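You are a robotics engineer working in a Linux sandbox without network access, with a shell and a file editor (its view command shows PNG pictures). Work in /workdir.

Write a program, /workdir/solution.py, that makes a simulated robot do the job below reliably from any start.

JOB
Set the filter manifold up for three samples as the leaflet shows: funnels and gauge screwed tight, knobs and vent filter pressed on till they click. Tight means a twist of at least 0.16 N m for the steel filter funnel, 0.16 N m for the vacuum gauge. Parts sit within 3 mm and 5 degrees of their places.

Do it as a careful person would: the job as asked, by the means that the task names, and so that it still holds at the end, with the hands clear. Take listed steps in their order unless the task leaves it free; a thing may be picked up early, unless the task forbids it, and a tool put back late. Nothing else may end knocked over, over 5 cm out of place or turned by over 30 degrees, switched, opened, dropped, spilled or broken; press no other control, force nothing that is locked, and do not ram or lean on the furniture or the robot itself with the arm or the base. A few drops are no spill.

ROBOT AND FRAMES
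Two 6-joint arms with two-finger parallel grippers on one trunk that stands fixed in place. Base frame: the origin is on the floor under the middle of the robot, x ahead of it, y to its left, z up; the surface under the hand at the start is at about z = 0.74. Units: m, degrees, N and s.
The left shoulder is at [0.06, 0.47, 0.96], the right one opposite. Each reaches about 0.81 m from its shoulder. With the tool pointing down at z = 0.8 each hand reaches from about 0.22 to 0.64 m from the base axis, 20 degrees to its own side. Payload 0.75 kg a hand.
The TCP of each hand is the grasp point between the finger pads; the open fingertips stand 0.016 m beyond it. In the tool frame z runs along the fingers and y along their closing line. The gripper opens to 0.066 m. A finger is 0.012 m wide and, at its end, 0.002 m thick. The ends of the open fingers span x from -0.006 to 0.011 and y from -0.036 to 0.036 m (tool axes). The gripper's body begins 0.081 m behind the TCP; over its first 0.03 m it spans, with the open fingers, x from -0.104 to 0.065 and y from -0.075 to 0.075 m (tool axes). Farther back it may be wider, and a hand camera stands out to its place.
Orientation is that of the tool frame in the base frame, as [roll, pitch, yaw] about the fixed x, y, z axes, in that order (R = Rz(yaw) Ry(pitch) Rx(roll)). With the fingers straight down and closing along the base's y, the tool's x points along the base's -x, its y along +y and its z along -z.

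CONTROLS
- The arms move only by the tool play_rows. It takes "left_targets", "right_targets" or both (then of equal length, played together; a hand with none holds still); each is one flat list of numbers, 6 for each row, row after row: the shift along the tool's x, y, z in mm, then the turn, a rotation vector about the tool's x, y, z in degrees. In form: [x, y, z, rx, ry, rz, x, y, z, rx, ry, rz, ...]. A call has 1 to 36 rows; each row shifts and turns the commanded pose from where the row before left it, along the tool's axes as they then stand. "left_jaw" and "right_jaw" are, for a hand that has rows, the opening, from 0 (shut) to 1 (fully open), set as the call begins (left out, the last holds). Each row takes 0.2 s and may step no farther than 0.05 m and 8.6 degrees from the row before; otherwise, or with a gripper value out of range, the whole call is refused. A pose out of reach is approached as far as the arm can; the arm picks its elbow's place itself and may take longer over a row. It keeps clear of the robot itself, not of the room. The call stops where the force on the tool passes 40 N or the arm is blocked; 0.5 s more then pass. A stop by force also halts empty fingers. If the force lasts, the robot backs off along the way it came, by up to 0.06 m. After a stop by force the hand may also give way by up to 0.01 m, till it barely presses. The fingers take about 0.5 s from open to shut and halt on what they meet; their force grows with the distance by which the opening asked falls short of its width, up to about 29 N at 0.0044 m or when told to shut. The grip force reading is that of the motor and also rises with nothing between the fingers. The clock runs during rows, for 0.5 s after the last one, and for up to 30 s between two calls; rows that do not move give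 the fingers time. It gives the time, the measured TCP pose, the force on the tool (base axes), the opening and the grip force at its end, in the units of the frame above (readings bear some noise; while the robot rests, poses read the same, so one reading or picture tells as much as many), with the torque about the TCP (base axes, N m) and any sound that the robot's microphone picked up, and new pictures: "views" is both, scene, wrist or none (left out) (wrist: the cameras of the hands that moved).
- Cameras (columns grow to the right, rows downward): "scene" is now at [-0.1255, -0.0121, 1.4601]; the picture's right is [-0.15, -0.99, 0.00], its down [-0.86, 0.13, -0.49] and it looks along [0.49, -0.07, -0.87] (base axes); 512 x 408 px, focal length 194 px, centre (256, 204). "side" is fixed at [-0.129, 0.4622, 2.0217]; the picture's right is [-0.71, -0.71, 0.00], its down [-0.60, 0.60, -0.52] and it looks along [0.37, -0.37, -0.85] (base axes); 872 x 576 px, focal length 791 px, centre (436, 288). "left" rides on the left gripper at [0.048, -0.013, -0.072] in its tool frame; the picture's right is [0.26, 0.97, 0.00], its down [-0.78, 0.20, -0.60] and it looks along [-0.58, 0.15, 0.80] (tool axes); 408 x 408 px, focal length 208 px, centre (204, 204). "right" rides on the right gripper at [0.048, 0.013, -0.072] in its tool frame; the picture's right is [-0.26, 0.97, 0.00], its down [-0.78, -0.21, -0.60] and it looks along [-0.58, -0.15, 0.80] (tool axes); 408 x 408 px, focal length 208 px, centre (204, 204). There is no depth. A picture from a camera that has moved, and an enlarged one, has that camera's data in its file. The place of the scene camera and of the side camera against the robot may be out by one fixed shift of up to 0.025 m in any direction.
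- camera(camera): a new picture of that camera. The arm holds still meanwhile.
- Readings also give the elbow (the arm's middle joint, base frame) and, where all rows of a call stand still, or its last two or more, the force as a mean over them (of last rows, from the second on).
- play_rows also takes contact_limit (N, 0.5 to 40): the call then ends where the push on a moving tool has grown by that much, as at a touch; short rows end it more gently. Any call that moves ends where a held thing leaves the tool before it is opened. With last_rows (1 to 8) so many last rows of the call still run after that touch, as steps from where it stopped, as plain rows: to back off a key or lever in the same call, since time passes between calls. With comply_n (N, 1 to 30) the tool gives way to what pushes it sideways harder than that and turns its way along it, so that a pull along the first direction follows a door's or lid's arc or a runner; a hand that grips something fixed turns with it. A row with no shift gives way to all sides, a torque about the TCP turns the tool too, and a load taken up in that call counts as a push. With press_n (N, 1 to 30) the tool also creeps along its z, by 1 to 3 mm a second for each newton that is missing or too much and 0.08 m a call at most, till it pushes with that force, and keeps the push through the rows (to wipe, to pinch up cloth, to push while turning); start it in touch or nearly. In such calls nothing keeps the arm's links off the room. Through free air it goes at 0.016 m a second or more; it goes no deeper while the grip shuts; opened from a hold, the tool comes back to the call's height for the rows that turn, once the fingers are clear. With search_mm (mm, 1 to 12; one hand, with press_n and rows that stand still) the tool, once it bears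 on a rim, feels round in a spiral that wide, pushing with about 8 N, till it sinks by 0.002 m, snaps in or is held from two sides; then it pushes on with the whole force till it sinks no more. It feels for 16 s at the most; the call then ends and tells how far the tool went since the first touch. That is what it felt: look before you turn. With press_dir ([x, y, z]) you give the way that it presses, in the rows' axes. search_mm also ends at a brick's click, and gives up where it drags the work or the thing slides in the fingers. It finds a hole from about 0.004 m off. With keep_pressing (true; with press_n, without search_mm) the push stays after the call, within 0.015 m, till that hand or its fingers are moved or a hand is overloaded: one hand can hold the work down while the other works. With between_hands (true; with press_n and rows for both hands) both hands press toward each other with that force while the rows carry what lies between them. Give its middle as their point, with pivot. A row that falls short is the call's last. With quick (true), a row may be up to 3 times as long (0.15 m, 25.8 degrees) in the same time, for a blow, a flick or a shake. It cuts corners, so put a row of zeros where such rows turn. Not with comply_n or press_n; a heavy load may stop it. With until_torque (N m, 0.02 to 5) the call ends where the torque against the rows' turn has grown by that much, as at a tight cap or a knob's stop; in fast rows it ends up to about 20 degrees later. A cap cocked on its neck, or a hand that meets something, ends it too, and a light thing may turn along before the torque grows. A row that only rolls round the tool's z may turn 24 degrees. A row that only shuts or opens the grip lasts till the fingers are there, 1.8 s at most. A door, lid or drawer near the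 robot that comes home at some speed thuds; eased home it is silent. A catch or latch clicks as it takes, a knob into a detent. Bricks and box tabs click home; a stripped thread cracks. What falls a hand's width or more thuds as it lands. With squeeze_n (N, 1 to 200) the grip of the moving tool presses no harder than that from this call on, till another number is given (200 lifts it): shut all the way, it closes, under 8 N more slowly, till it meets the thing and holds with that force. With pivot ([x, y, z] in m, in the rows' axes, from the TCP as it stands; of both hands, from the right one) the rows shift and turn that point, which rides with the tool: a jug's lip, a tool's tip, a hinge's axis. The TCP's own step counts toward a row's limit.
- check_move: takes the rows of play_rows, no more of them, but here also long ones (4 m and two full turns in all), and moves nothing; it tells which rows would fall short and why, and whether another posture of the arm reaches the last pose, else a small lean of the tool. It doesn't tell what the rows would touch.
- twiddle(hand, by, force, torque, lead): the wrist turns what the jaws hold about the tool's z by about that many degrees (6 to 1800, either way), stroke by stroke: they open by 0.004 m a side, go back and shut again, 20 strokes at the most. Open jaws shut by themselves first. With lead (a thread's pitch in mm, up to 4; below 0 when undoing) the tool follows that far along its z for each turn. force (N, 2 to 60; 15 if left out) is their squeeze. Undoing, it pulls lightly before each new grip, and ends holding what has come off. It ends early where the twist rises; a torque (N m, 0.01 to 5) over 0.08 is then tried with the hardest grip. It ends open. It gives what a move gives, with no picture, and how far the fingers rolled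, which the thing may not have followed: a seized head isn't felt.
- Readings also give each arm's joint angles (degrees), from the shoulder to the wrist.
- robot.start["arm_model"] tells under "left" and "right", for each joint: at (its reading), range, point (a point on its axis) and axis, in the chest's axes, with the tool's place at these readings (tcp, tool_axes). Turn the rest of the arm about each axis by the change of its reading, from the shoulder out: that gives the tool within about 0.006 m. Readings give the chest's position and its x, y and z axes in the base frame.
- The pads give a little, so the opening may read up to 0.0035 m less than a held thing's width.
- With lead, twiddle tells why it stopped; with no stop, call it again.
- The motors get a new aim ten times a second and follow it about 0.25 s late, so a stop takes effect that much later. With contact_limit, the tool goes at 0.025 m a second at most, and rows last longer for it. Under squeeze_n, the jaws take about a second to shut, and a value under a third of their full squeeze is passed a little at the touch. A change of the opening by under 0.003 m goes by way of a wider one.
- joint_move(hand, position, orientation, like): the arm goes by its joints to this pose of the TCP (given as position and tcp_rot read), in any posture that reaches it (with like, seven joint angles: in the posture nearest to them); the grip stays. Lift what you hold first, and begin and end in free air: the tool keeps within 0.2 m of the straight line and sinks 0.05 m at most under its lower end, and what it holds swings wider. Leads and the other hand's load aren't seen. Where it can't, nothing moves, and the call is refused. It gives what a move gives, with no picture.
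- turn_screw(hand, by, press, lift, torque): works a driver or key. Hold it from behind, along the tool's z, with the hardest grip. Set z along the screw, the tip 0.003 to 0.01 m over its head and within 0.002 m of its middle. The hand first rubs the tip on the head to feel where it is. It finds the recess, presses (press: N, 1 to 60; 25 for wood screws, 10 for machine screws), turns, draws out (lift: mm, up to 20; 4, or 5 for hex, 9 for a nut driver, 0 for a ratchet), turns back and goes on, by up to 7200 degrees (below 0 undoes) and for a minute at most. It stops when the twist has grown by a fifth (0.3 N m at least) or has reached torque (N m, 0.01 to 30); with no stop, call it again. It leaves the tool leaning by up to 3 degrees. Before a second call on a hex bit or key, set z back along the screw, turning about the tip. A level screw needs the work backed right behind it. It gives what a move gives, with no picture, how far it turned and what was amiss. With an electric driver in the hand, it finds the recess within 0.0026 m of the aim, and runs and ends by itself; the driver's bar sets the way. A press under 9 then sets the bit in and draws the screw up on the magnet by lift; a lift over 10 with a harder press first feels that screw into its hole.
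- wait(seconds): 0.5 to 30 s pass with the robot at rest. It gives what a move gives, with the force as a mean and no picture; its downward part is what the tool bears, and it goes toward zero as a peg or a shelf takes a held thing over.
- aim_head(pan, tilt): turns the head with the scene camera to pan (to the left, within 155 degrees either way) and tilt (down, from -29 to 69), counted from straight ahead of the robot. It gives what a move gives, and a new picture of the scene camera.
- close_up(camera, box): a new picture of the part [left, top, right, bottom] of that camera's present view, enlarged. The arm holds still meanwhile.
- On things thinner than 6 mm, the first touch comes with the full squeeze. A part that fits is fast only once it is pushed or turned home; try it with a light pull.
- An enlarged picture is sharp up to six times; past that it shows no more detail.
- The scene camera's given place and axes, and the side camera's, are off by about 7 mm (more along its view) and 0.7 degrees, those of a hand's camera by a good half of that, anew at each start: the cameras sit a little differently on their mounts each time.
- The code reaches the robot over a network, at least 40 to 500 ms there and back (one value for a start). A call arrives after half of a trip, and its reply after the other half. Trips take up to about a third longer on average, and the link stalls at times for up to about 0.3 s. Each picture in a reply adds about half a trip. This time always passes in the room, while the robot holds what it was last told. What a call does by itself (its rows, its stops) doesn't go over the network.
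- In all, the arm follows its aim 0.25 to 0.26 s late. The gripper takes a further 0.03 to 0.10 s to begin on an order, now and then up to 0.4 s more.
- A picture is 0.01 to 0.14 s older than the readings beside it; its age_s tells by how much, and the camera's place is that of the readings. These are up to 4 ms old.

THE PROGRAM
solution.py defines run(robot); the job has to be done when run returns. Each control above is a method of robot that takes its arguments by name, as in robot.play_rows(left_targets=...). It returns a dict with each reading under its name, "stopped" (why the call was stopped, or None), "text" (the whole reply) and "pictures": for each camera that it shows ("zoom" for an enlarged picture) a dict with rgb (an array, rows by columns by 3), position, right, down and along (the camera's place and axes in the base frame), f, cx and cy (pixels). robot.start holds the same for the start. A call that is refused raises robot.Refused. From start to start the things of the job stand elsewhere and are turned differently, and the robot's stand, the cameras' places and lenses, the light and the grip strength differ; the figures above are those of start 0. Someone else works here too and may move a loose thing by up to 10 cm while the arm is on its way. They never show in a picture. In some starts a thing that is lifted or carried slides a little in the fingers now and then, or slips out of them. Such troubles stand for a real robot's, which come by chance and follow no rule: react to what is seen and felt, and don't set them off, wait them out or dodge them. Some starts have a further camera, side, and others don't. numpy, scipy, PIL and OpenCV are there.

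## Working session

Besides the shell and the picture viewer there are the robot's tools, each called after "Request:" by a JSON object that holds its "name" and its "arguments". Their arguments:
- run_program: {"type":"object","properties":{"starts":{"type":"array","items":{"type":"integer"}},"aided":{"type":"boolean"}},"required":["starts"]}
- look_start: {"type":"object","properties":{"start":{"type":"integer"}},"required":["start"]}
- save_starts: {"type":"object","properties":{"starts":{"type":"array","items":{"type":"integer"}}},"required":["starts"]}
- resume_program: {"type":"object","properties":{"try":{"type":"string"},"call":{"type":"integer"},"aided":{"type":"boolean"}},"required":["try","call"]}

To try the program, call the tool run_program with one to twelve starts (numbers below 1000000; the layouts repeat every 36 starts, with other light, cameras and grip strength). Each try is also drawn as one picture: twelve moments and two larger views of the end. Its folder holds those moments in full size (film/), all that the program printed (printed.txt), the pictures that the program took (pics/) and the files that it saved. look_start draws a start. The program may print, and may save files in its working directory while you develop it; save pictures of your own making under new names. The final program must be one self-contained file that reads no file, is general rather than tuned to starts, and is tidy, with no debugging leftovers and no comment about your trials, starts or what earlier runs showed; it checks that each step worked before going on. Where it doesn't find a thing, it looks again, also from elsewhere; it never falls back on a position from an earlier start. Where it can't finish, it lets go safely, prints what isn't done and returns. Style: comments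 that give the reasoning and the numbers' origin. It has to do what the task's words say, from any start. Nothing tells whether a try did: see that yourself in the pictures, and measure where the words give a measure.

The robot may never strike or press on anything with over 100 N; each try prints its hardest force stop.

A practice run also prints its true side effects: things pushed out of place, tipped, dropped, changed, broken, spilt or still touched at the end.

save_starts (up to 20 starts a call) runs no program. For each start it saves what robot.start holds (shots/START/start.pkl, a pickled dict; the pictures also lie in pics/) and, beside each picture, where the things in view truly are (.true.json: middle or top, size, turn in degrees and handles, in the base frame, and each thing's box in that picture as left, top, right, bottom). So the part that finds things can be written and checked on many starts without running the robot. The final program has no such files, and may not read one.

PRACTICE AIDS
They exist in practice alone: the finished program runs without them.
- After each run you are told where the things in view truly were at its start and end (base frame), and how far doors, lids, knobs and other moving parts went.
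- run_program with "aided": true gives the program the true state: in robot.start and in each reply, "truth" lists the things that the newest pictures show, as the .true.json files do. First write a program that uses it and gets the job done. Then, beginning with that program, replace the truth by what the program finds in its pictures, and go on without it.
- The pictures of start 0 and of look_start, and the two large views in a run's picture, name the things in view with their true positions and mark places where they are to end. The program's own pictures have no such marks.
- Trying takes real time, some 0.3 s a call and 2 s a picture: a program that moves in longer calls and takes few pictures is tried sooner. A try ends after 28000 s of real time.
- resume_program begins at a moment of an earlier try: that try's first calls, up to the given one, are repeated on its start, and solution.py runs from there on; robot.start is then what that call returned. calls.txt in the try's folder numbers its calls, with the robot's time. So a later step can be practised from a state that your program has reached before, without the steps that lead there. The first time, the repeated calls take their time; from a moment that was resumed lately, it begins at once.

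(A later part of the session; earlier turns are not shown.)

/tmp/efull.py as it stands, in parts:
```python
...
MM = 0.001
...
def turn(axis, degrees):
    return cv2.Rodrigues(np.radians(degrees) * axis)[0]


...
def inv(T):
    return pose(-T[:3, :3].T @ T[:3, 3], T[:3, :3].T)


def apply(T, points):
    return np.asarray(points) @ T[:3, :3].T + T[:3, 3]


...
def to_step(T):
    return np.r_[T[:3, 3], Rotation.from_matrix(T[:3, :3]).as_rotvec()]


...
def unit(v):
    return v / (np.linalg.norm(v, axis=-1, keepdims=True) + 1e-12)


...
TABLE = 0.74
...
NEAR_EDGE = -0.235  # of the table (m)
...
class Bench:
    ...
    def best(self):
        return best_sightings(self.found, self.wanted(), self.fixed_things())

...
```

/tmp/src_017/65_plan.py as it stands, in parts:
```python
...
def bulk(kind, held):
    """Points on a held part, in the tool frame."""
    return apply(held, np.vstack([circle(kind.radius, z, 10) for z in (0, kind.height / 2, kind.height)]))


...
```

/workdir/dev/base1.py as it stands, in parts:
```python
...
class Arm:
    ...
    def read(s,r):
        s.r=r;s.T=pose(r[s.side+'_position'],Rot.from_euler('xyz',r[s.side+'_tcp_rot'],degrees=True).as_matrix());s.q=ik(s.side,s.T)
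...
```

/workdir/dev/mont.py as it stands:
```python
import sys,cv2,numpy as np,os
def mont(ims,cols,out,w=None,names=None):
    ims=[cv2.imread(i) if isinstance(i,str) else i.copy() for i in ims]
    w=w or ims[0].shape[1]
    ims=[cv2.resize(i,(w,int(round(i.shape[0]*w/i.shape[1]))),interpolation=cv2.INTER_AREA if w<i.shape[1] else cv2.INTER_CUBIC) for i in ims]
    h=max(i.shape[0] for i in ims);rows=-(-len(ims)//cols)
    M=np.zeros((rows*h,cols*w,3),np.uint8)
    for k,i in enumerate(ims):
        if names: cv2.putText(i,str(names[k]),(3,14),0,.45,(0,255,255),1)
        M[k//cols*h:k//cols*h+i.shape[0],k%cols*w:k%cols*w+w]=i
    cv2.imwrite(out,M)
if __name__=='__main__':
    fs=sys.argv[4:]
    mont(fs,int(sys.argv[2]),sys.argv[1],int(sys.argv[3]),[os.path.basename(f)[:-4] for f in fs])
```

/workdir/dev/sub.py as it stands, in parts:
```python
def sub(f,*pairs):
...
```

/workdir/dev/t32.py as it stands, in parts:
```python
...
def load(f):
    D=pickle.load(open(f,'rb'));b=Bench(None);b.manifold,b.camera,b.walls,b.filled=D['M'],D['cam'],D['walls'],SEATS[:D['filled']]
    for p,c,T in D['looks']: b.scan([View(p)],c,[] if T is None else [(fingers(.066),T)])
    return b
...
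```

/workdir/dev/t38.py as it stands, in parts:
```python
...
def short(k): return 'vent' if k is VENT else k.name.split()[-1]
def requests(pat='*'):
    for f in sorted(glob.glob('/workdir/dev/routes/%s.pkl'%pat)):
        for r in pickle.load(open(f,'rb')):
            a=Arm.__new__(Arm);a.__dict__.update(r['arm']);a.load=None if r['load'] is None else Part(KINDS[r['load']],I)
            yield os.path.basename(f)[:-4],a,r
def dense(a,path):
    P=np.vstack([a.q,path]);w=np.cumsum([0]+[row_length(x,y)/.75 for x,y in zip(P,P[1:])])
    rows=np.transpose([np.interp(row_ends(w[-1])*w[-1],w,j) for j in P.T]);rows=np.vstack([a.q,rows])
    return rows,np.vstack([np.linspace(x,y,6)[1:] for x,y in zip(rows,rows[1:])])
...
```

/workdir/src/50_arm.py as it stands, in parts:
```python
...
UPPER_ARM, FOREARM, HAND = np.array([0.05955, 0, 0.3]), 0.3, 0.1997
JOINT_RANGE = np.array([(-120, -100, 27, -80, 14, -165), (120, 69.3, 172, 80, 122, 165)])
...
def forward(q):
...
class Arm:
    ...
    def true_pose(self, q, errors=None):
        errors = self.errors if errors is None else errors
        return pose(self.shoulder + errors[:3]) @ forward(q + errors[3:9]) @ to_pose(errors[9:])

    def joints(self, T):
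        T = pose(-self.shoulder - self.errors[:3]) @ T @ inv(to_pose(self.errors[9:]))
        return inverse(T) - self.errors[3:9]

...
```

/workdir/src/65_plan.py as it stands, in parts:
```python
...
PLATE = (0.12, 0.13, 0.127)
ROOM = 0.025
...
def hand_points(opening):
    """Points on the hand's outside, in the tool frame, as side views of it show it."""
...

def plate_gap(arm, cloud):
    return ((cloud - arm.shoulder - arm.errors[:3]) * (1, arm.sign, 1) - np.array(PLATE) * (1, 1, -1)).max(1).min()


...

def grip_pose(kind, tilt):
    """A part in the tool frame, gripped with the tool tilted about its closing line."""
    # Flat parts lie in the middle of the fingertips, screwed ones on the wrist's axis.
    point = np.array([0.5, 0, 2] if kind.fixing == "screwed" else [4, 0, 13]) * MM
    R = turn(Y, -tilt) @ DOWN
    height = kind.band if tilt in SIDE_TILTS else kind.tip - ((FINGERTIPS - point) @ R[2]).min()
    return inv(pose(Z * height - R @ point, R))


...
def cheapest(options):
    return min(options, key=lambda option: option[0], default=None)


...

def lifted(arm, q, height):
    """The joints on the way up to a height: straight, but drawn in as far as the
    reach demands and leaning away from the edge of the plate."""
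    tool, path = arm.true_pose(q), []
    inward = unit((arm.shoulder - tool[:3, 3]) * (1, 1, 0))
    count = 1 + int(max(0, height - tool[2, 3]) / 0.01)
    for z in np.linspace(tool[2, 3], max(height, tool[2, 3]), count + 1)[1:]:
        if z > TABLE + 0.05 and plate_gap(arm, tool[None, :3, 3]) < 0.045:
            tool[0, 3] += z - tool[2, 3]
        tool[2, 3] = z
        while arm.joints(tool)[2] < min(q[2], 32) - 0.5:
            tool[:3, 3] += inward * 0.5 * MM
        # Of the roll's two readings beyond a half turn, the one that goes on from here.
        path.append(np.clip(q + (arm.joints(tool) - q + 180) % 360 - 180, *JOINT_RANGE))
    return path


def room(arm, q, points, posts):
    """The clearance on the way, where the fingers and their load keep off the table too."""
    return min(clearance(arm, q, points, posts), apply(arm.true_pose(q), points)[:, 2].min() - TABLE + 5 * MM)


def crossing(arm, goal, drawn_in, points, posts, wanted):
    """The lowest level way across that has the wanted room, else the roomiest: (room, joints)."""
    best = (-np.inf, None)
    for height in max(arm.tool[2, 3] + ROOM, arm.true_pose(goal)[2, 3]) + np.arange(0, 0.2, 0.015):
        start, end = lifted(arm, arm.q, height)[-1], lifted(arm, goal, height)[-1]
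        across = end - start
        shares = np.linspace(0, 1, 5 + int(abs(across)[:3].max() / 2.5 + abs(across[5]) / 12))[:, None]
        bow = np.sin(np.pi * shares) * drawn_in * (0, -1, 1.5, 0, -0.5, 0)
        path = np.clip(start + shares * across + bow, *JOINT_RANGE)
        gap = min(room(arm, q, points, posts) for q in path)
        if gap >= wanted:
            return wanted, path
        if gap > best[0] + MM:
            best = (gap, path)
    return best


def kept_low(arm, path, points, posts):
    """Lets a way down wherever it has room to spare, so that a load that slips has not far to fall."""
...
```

View /tmp/a.png

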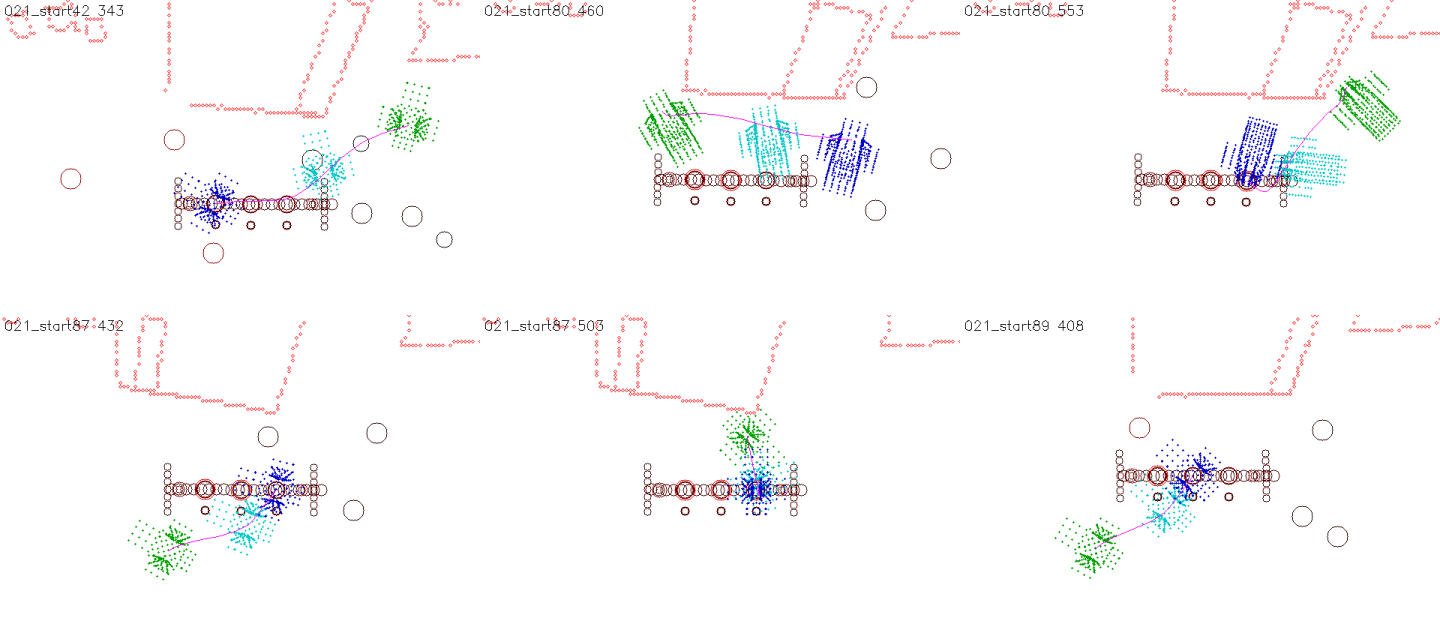

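```bash
cd /workdir/dev && cp ../src/65_plan.py /tmp/65_bows.py && cat > /tmp/ed.py <<'EOF'
exec(open('/workdir/dev/sub.py').read())
sub('src/65_plan.py',(('def plate_gap(','def grip_pose'),'''def past_plate(arm, cloud):
    """How far points are ahead of the plate, beyond its end and above it."""
    return (cloud - arm.shoulder - arm.errors[:3]) * (1, arm.sign, 1) - np.array(PLATE) * (1, 1, -1)


def plate_gap(arm, cloud):
    return past_plate(arm, cloud).max(1).min()


def arm_cloud(arm, q, points):
    """These points of the tool, followed by some on the forearm's underside."""
    tool = arm.true_pose(q)
    elbow = arm.shoulder + arm.errors[:3] + turn(Z, q[0]) @ turn(Y, q[1]) @ UPPER_ARM
    return np.vstack([apply(tool, points), np.linspace(apply(tool, -Z * HAND), elbow, 12) - Z * 0.035])


def past_posts(cloud, posts):
    """How far each point is beside each post near by, and how far above it."""
    low, high = cloud.min(0) - 0.08, cloud.max(0) + 0.08
    posts = posts[np.all((posts[:, :2] > low[:2]) & (posts[:, :2] < high[:2]), axis=1)]
    return cdist(cloud[:, :2], posts[:, :2]) - posts[:, 2], cloud[:, 2:] - posts[:, 3]


def clearance(arm, q, points, posts):
    """The least gap between the things around and the forearm or these points of the tool."""
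    cloud = arm_cloud(arm, q, points)
    # Only the fingers may come near the table.
    body = cloud[:len(points)][points[:, 2] < -0.05]
    return min(body[:, 2].min() - TABLE, plate_gap(arm, cloud), np.maximum(*past_posts(cloud, posts)).min(initial=0.05))


'''),(('def lifted(',None),'''def lifted(arm, q, height):
    """The joints on the way up or down to a height: straight, but drawn in as far
    as the reach demands and leaning away from the edge of the plate."""
    tool, path = arm.true_pose(q), []
    inward = unit((arm.shoulder - tool[:3, 3]) * (1, 1, 0))
    for z in np.linspace(tool[2, 3], height, 2 + int(abs(height - tool[2, 3]) / 0.01))[1:]:
        if z > TABLE + 0.05 and plate_gap(arm, tool[None, :3, 3]) < 0.045:
            tool[0, 3] += abs(z - tool[2, 3])
        tool[2, 3] = z
        while arm.joints(tool)[2] < min(q[2], 32) - 0.5:
            tool[:3, 3] += inward * 0.5 * MM
        # Of the roll's two readings beyond a half turn, the one that goes on from here.
        path.append(np.clip(q + (arm.joints(tool) - q + 180) % 360 - 180, *JOINT_RANGE))
    return path


def clear_place(arm, q, points, posts):
    """The lowest place straight over or under the tool's at which it has ROOM all round."""
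    cloud = arm_cloud(arm, q, points)
    beside, above = past_posts(cloud, posts)
    plate = past_plate(arm, cloud)
    spare = min(cloud[:, 2].min() - TABLE, *above[beside < ROOM], *plate[plate[:, :2].max(1) < ROOM, 2])
    return arm.true_pose(q)[:3, 3] + Z * (ROOM - spare)


def route(arm, goal, opening, posts, manifold):
    points = hand_points(max(opening, arm.opening))
    if arm.load:
        points = np.vstack([points, bulk(arm.load.kind, arm.held)])
    # A wall beside either end can't be got away from by rising.
    walls = posts[:, 3] > TABLE + 0.25
    gap = min(clearance(arm, q, points, posts[walls]) for q in (arm.q, goal))
    posts = posts.copy()
    posts[walls, 2] -= ROOM - np.clip(gap - 2 * MM, 8 * MM, ROOM)

    def toll(q):
        x, _, z = apply(inv(manifold), clear_place(arm, q, points, posts))
        return z + 3 * max(0, NEAR_EDGE + 0.1 - x) * bool(arm.load)

    across = abs(goal - arm.q)
    ways = {0: (0, [arm.q])}
    for middle in np.linspace(arm.q, goal, 5 + int(across[:3].max() / 2 + across[5] / 12))[1:]:
        before, ways = ways, {}
        for lane in range(min(max(before) + 2, 9)):
            q = np.clip(middle + lane * np.array([0, -4, 6, 0, -2, 0]), *JOINT_RANGE)
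            cost, way = cheapest((cost + 0.02 * abs(lane - last), way) for last, (cost, way) in before.items() if abs(lane - last) < 2)
            ways[lane] = (cost + toll(q), [*way, q])
    path = ways[0][1]
    for _ in range(2):
        places = np.array([clear_place(arm, q, points, posts) for q in path])
        places[[0, -1], 2] = np.maximum(places[[0, -1], 2], (arm.tool[2, 3] + 0.01, arm.true_pose(goal)[2, 3]))
        heights = (places[:, 2] - 1.5 * np.maximum(cdist(places[:, :2], places[:, :2]) - 0.015, 0)).max(1)
        path = [lifted(arm, q, z)[-1] for q, z in zip(ways[0][1], heights if arm.load else [heights.max()] * len(path))]
    up, down = [lifted(arm, end, arm.true_pose(q)[2, 3]) for end, q in ((arm.q, path[0]), (goal, path[-1]))]
    return [*up, *path[1:-1], *down[::-1], goal]
'''))
EOF
python /tmp/ed.py; python t38.py
cat > t40.py <<'EOF'
from t38 import *
G=[];t=time.time()
for name,a,r in requests():
    if a.load: continue
    args=(r['M'],) if route.__code__.co_argcount>4 else ()
    rows,D=dense(a,route(a,r['goal'],r['opening'] or 0,r['posts'],*args))
    pts=hand_points(max(a.opening,r['opening'] or 0));L=np.array([a.true_pose(q)[:3,3] for q in D])
    g=np.array([min(clearance(a,q,pts,r['posts']),apply(a.true_pose(q),pts)[:,2].min()-TABLE) for q in D]);e=min(g[0],g[-1],.025)
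    G.append((g.min()*1e3,(g.min()-e)*1e3,len(rows),L[:,2].max()))
    if g.min()<.012 : print(name,r['n'],np.round(G[-1],2))
G=np.array(G);print(len(G),np.percentile(G,[0,5,50,95,100],axis=0).round(2),time.time()-t)
EOF
python t40.py > /tmp/o0 & SRC=/tmp/src_021 python t40.py > /tmp/o1; wait; cat /tmp/o0; echo OLD; cat /tmp/o1
```

```text
021_start42 253 [10.91  0.   34.    1.  ]
OLD
021_start42 253 [10.9   0.   32.    1.03]
021_start75 262 [10.    0.   29.    1.02]
021_start87 74 [11.23 -0.16 31.    0.88]
021_start87 496 [ 6.71 -0.5  34.    0.97]
021_start89 249 [11.57  0.   40.    0.9 ]
021_start89 279 [11.81  0.   29.    0.89]
279 [[ 6.71 -0.5  12.    0.85]
 [12.92 -0.   17.9   0.86]
 [17.37  0.   26.    1.02]
 [50.   25.   39.    1.06]
 [50.   25.   50.    1.06]] 27.240982055664062Traceback (most recent call last):
  File "/workdir/dev/t38.py", line 25, in <module>
    m=measure(a,r,route(a,r['goal'],r['opening'] or 0,r['posts'],*args));S.setdefault(short(a.load.kind),[]).append(m)
                  ~~~~~^^^^^^^^^^^^^^^^^^^^^^^^^^^^^^^^^^^^^^^^^^^^^^^^
  File "/workdir/src/65_plan.py", line 178, in route
    ways[lane] = (cost + toll(q), [*way, q])
                         ~~~~^^^
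  File "/workdir/src/65_plan.py", line 168, in toll
    x, _, z = apply(inv(manifold), clear_place(arm, q, points, posts))
                                   ~~~~~~~~~~~^^^^^^^^^^^^^^^^^^^^^^^
  File "/workdir/src/65_plan.py", line 153, in clear_place
    spare = min(cloud[:, 2].min() - TABLE, *above[beside < ROOM], *plate[plate[:, :2].max(1) < ROOM, 2])
TypeError: 'numpy.float64' object is not iterable
Traceback (most recent call last):
  File "/workdir/dev/t40.py", line 6, in <module>
    rows,D=dense(a,route(a,r['goal'],r['opening'] or 0,r['posts'],*args))
                   ~~~~~^^^^^^^^^^^^^^^^^^^^^^^^^^^^^^^^^^^^^^^^^^^^^^^^
  File "/workdir/src/65_plan.py", line 178, in route
    ways[lane] = (cost + toll(q), [*way, q])
                         ~~~~^^^
  File "/workdir/src/65_plan.py", line 168, in toll
    x, _, z = apply(inv(manifold), clear_place(arm, q, points, posts))
                                   ~~~~~~~~~~~^^^^^^^^^^^^^^^^^^^^^^^
  File "/workdir/src/65_plan.py", line 153, in clear_place
    spare = min(cloud[:, 2].min() - TABLE, *above[beside < ROOM], *plate[plate[:, :2].max(1) < ROOM, 2])
TypeError: 'numpy.float64' object is not iterable
```

```bash
cd /workdir/dev && cat > /tmp/ed.py <<'EOF'
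exec(open('/workdir/dev/sub.py').read())
sub('src/65_plan.py',("min(cloud[:, 2].min() - TABLE, *above[beside < ROOM], *plate[plate[:, :2].max(1) < ROOM, 2])","np.r_[cloud[:, 2] - TABLE, above[beside < ROOM], plate[plate[:, :2].max(1) < ROOM, 2]].min()"))
EOF
python /tmp/ed.py; python t40.py > /tmp/o0 & python t38.py > /tmp/o1; wait; cat /tmp/o0 /tmp/o1
```

```text
021_start42 253 [10.91  0.   34.    1.  ]
021_start75 262 [ 9.98  0.   30.    1.  ]
021_start87 74 [11.24 -0.15 36.    0.85]
021_start87 496 [ 6.74 -0.48 35.    0.98]
021_start89 249 [11.57  0.   39.    0.87]
021_start89 279 [11.81  0.   31.    0.86]
279 [[ 6.74 -0.48 13.    0.84]
 [12.92 -0.   18.    0.84]
 [17.37  0.   28.    1.  ]
 [50.   25.   39.    1.01]
 [50.   25.   49.    1.05]] 118.66475057601929
kind n | mean h, max h, rows, gap, edge, low (means) | max h max, gap min, edge min 41.729971170425415
knob 25 [47. 91. 30. 19. 10. 26.] 94.0 16.0 -4.0
gauge 7 [59. 97. 24. 18. 18. 29.] 111.0 15.0 -7.0
vent 6 [53. 94. 25. 19. 48. 27.] 94.0 16.0 -4.0
support 27 [52. 84. 22. 21.  6. 30.] 117.0 15.0 -6.0
holder 29 [55. 90. 23. 23. 17. 32.] 121.0 13.0 -3.0
ring 18 [ 62. 112.  28.  20.  45.  27.] 114.0 17.0 -10.0
funnel 33 [50. 84. 22. 26. 26. 27.] 144.0 15.0 -4.0
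lid 14 [107. 186.  28.  19.  38.  38.] 296.0 9.0 -11.0
```

```bash
cd /workdir/dev && cat > t41.py <<'EOF'
from t38 import *
np.set_printoptions(precision=1)
S=[]
for d in sorted(glob.glob('../runs/02[01]_*')):
    LOG,DATA=pickle.load(open(d+'/log.pkl','rb'));best={}
    for x in DATA:
        if x[0]=='fit' and x[2]=='look':
            best.setdefault(x[1],[]).append(x)
    for n,v in best.items():
        b=max(v,key=lambda x:x[6][2]);s=to_step(inv(v[0][4])@b[6][0])*U
        if abs(s[2])>3.5 or abs(s[4])>6: S.append((d[8:],n,b[3],round(b[6][2],2),s))
for s in S: print(*s)
M={}
for name,a,r in requests():
    if 'cur' not in dir() or cur!=name: LOG,_=pickle.load(open('../runs/%s/log.pkl'%name,'rb'));cur=name
    i=r['n']
    while i+1<len(LOG) and LOG[i+1][0]!='camera' and i<r['n']+2: i+=1
    if i+1>=len(LOG) or LOG[i+1][0]!='camera': continue
    z=LOG[i][2][a.side+'_position'][2]-(forward(r['goal'])[2,3]+a.shoulder[2])
    M.setdefault(short(a.load.kind) if a.load else '-',[]).append(z*1e3)
for k,v in M.items(): print(k,len(v),np.percentile(v,[0,10,50,90,100]))
EOF
python t41.py
```

```text
020_start42 183 knob 0.46 [  4.4  -1.4  -5.5  -1.4 -13.9   0. ]
020_start42 185 knob 0.82 [  8.2   0.5 -34.5   0.9 -16.5  -0. ]
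020_start47 286 holder 0.8 [ 2.4 -0.2 -3.8 -0.5  3.3  0. ]
021_start75 26 knob 0.79 [-0.1  0.1 -3.9  0.8 -1.  -0. ]
021_start81 378 funnel 0.64 [ 0.7 -0.  -4.  -0.2  0.8 -0. ]
021_start88 527 lid 0.7 [ 0.   0.2  3.7  0.4 -0.3 -0. ]
- 277 [-5.9 -1.7  0.1  1.7  3.4]
knob 24 [-2.1 -1.1 -0.2  0.8  2.1]
gauge 7 [-3.3 -3.2 -2.5 -1.1 -0.1]
vent 6 [-2.1 -1.4  0.5  2.   2.7]
support 27 [-3.  -2.  -0.6  1.5  2.4]
holder 29 [-4.1 -1.3  0.4  1.8  2.9]
ring 18 [-3.8 -2.5 -1.3  0.7  1.5]
funnel 32 [-8.1 -5.1 -2.2  0.1  1.1]
lid 13 [-3.  -2.1 -0.9  1.1  2.1]
```

```bash
cd /workdir && ls runs | head -30; ls runs/001*/pics | head -40; ls pics | head
```

```text
002_start0
003_start0
004_start0
004_start2
004_start3
005_start0
005_start2
005_start3
005_start7
006_start0
007_start1
007_start10
007_start11
007_start12
007_start13
007_start4
007_start5
007_start6
007_start8
007_start9
008_start0
008_start2
009_start0
010_start0
011_start0
012_start3
013_start3
014_start0
014_start1
014_start10ls: cannot access 'runs/001*/pics': No such file or directory
```

```bash
cd /workdir && ls runs/002_start0/pics | grep png | head -30; python - <<'EOF'
import cv2
im=cv2.imread('/workdir/runs/021_start84/pics/006_zoom.png');print(im.shape)
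cv2.imwrite('/tmp/a.png',im)
EOF
```

```text
000_left.png
000_right.png
000_scene.png
000_side.png
001_zoom.png
002_zoom.png
003_zoom.png
004_zoom.png
005_zoom.png
006_zoom.png
007_zoom.png
(408, 512, 3)
```

View /tmp/a.png

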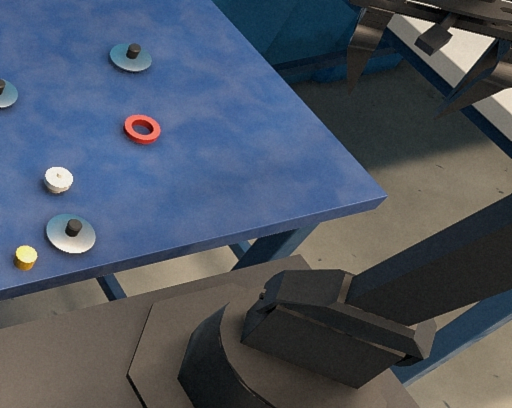

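```bash
cd /workdir/dev && python - <<'EOF'
import cv2
from mont import mont
ims=[cv2.imread('/workdir/runs/002_start0/pics/%03d_zoom.png'%i) for i in (1,2)]
print([i.shape for i in ims])
mont(ims,2,'/tmp/a.png',760)
EOF
```

```text
[(408, 512, 3), (576, 872, 3)]
```

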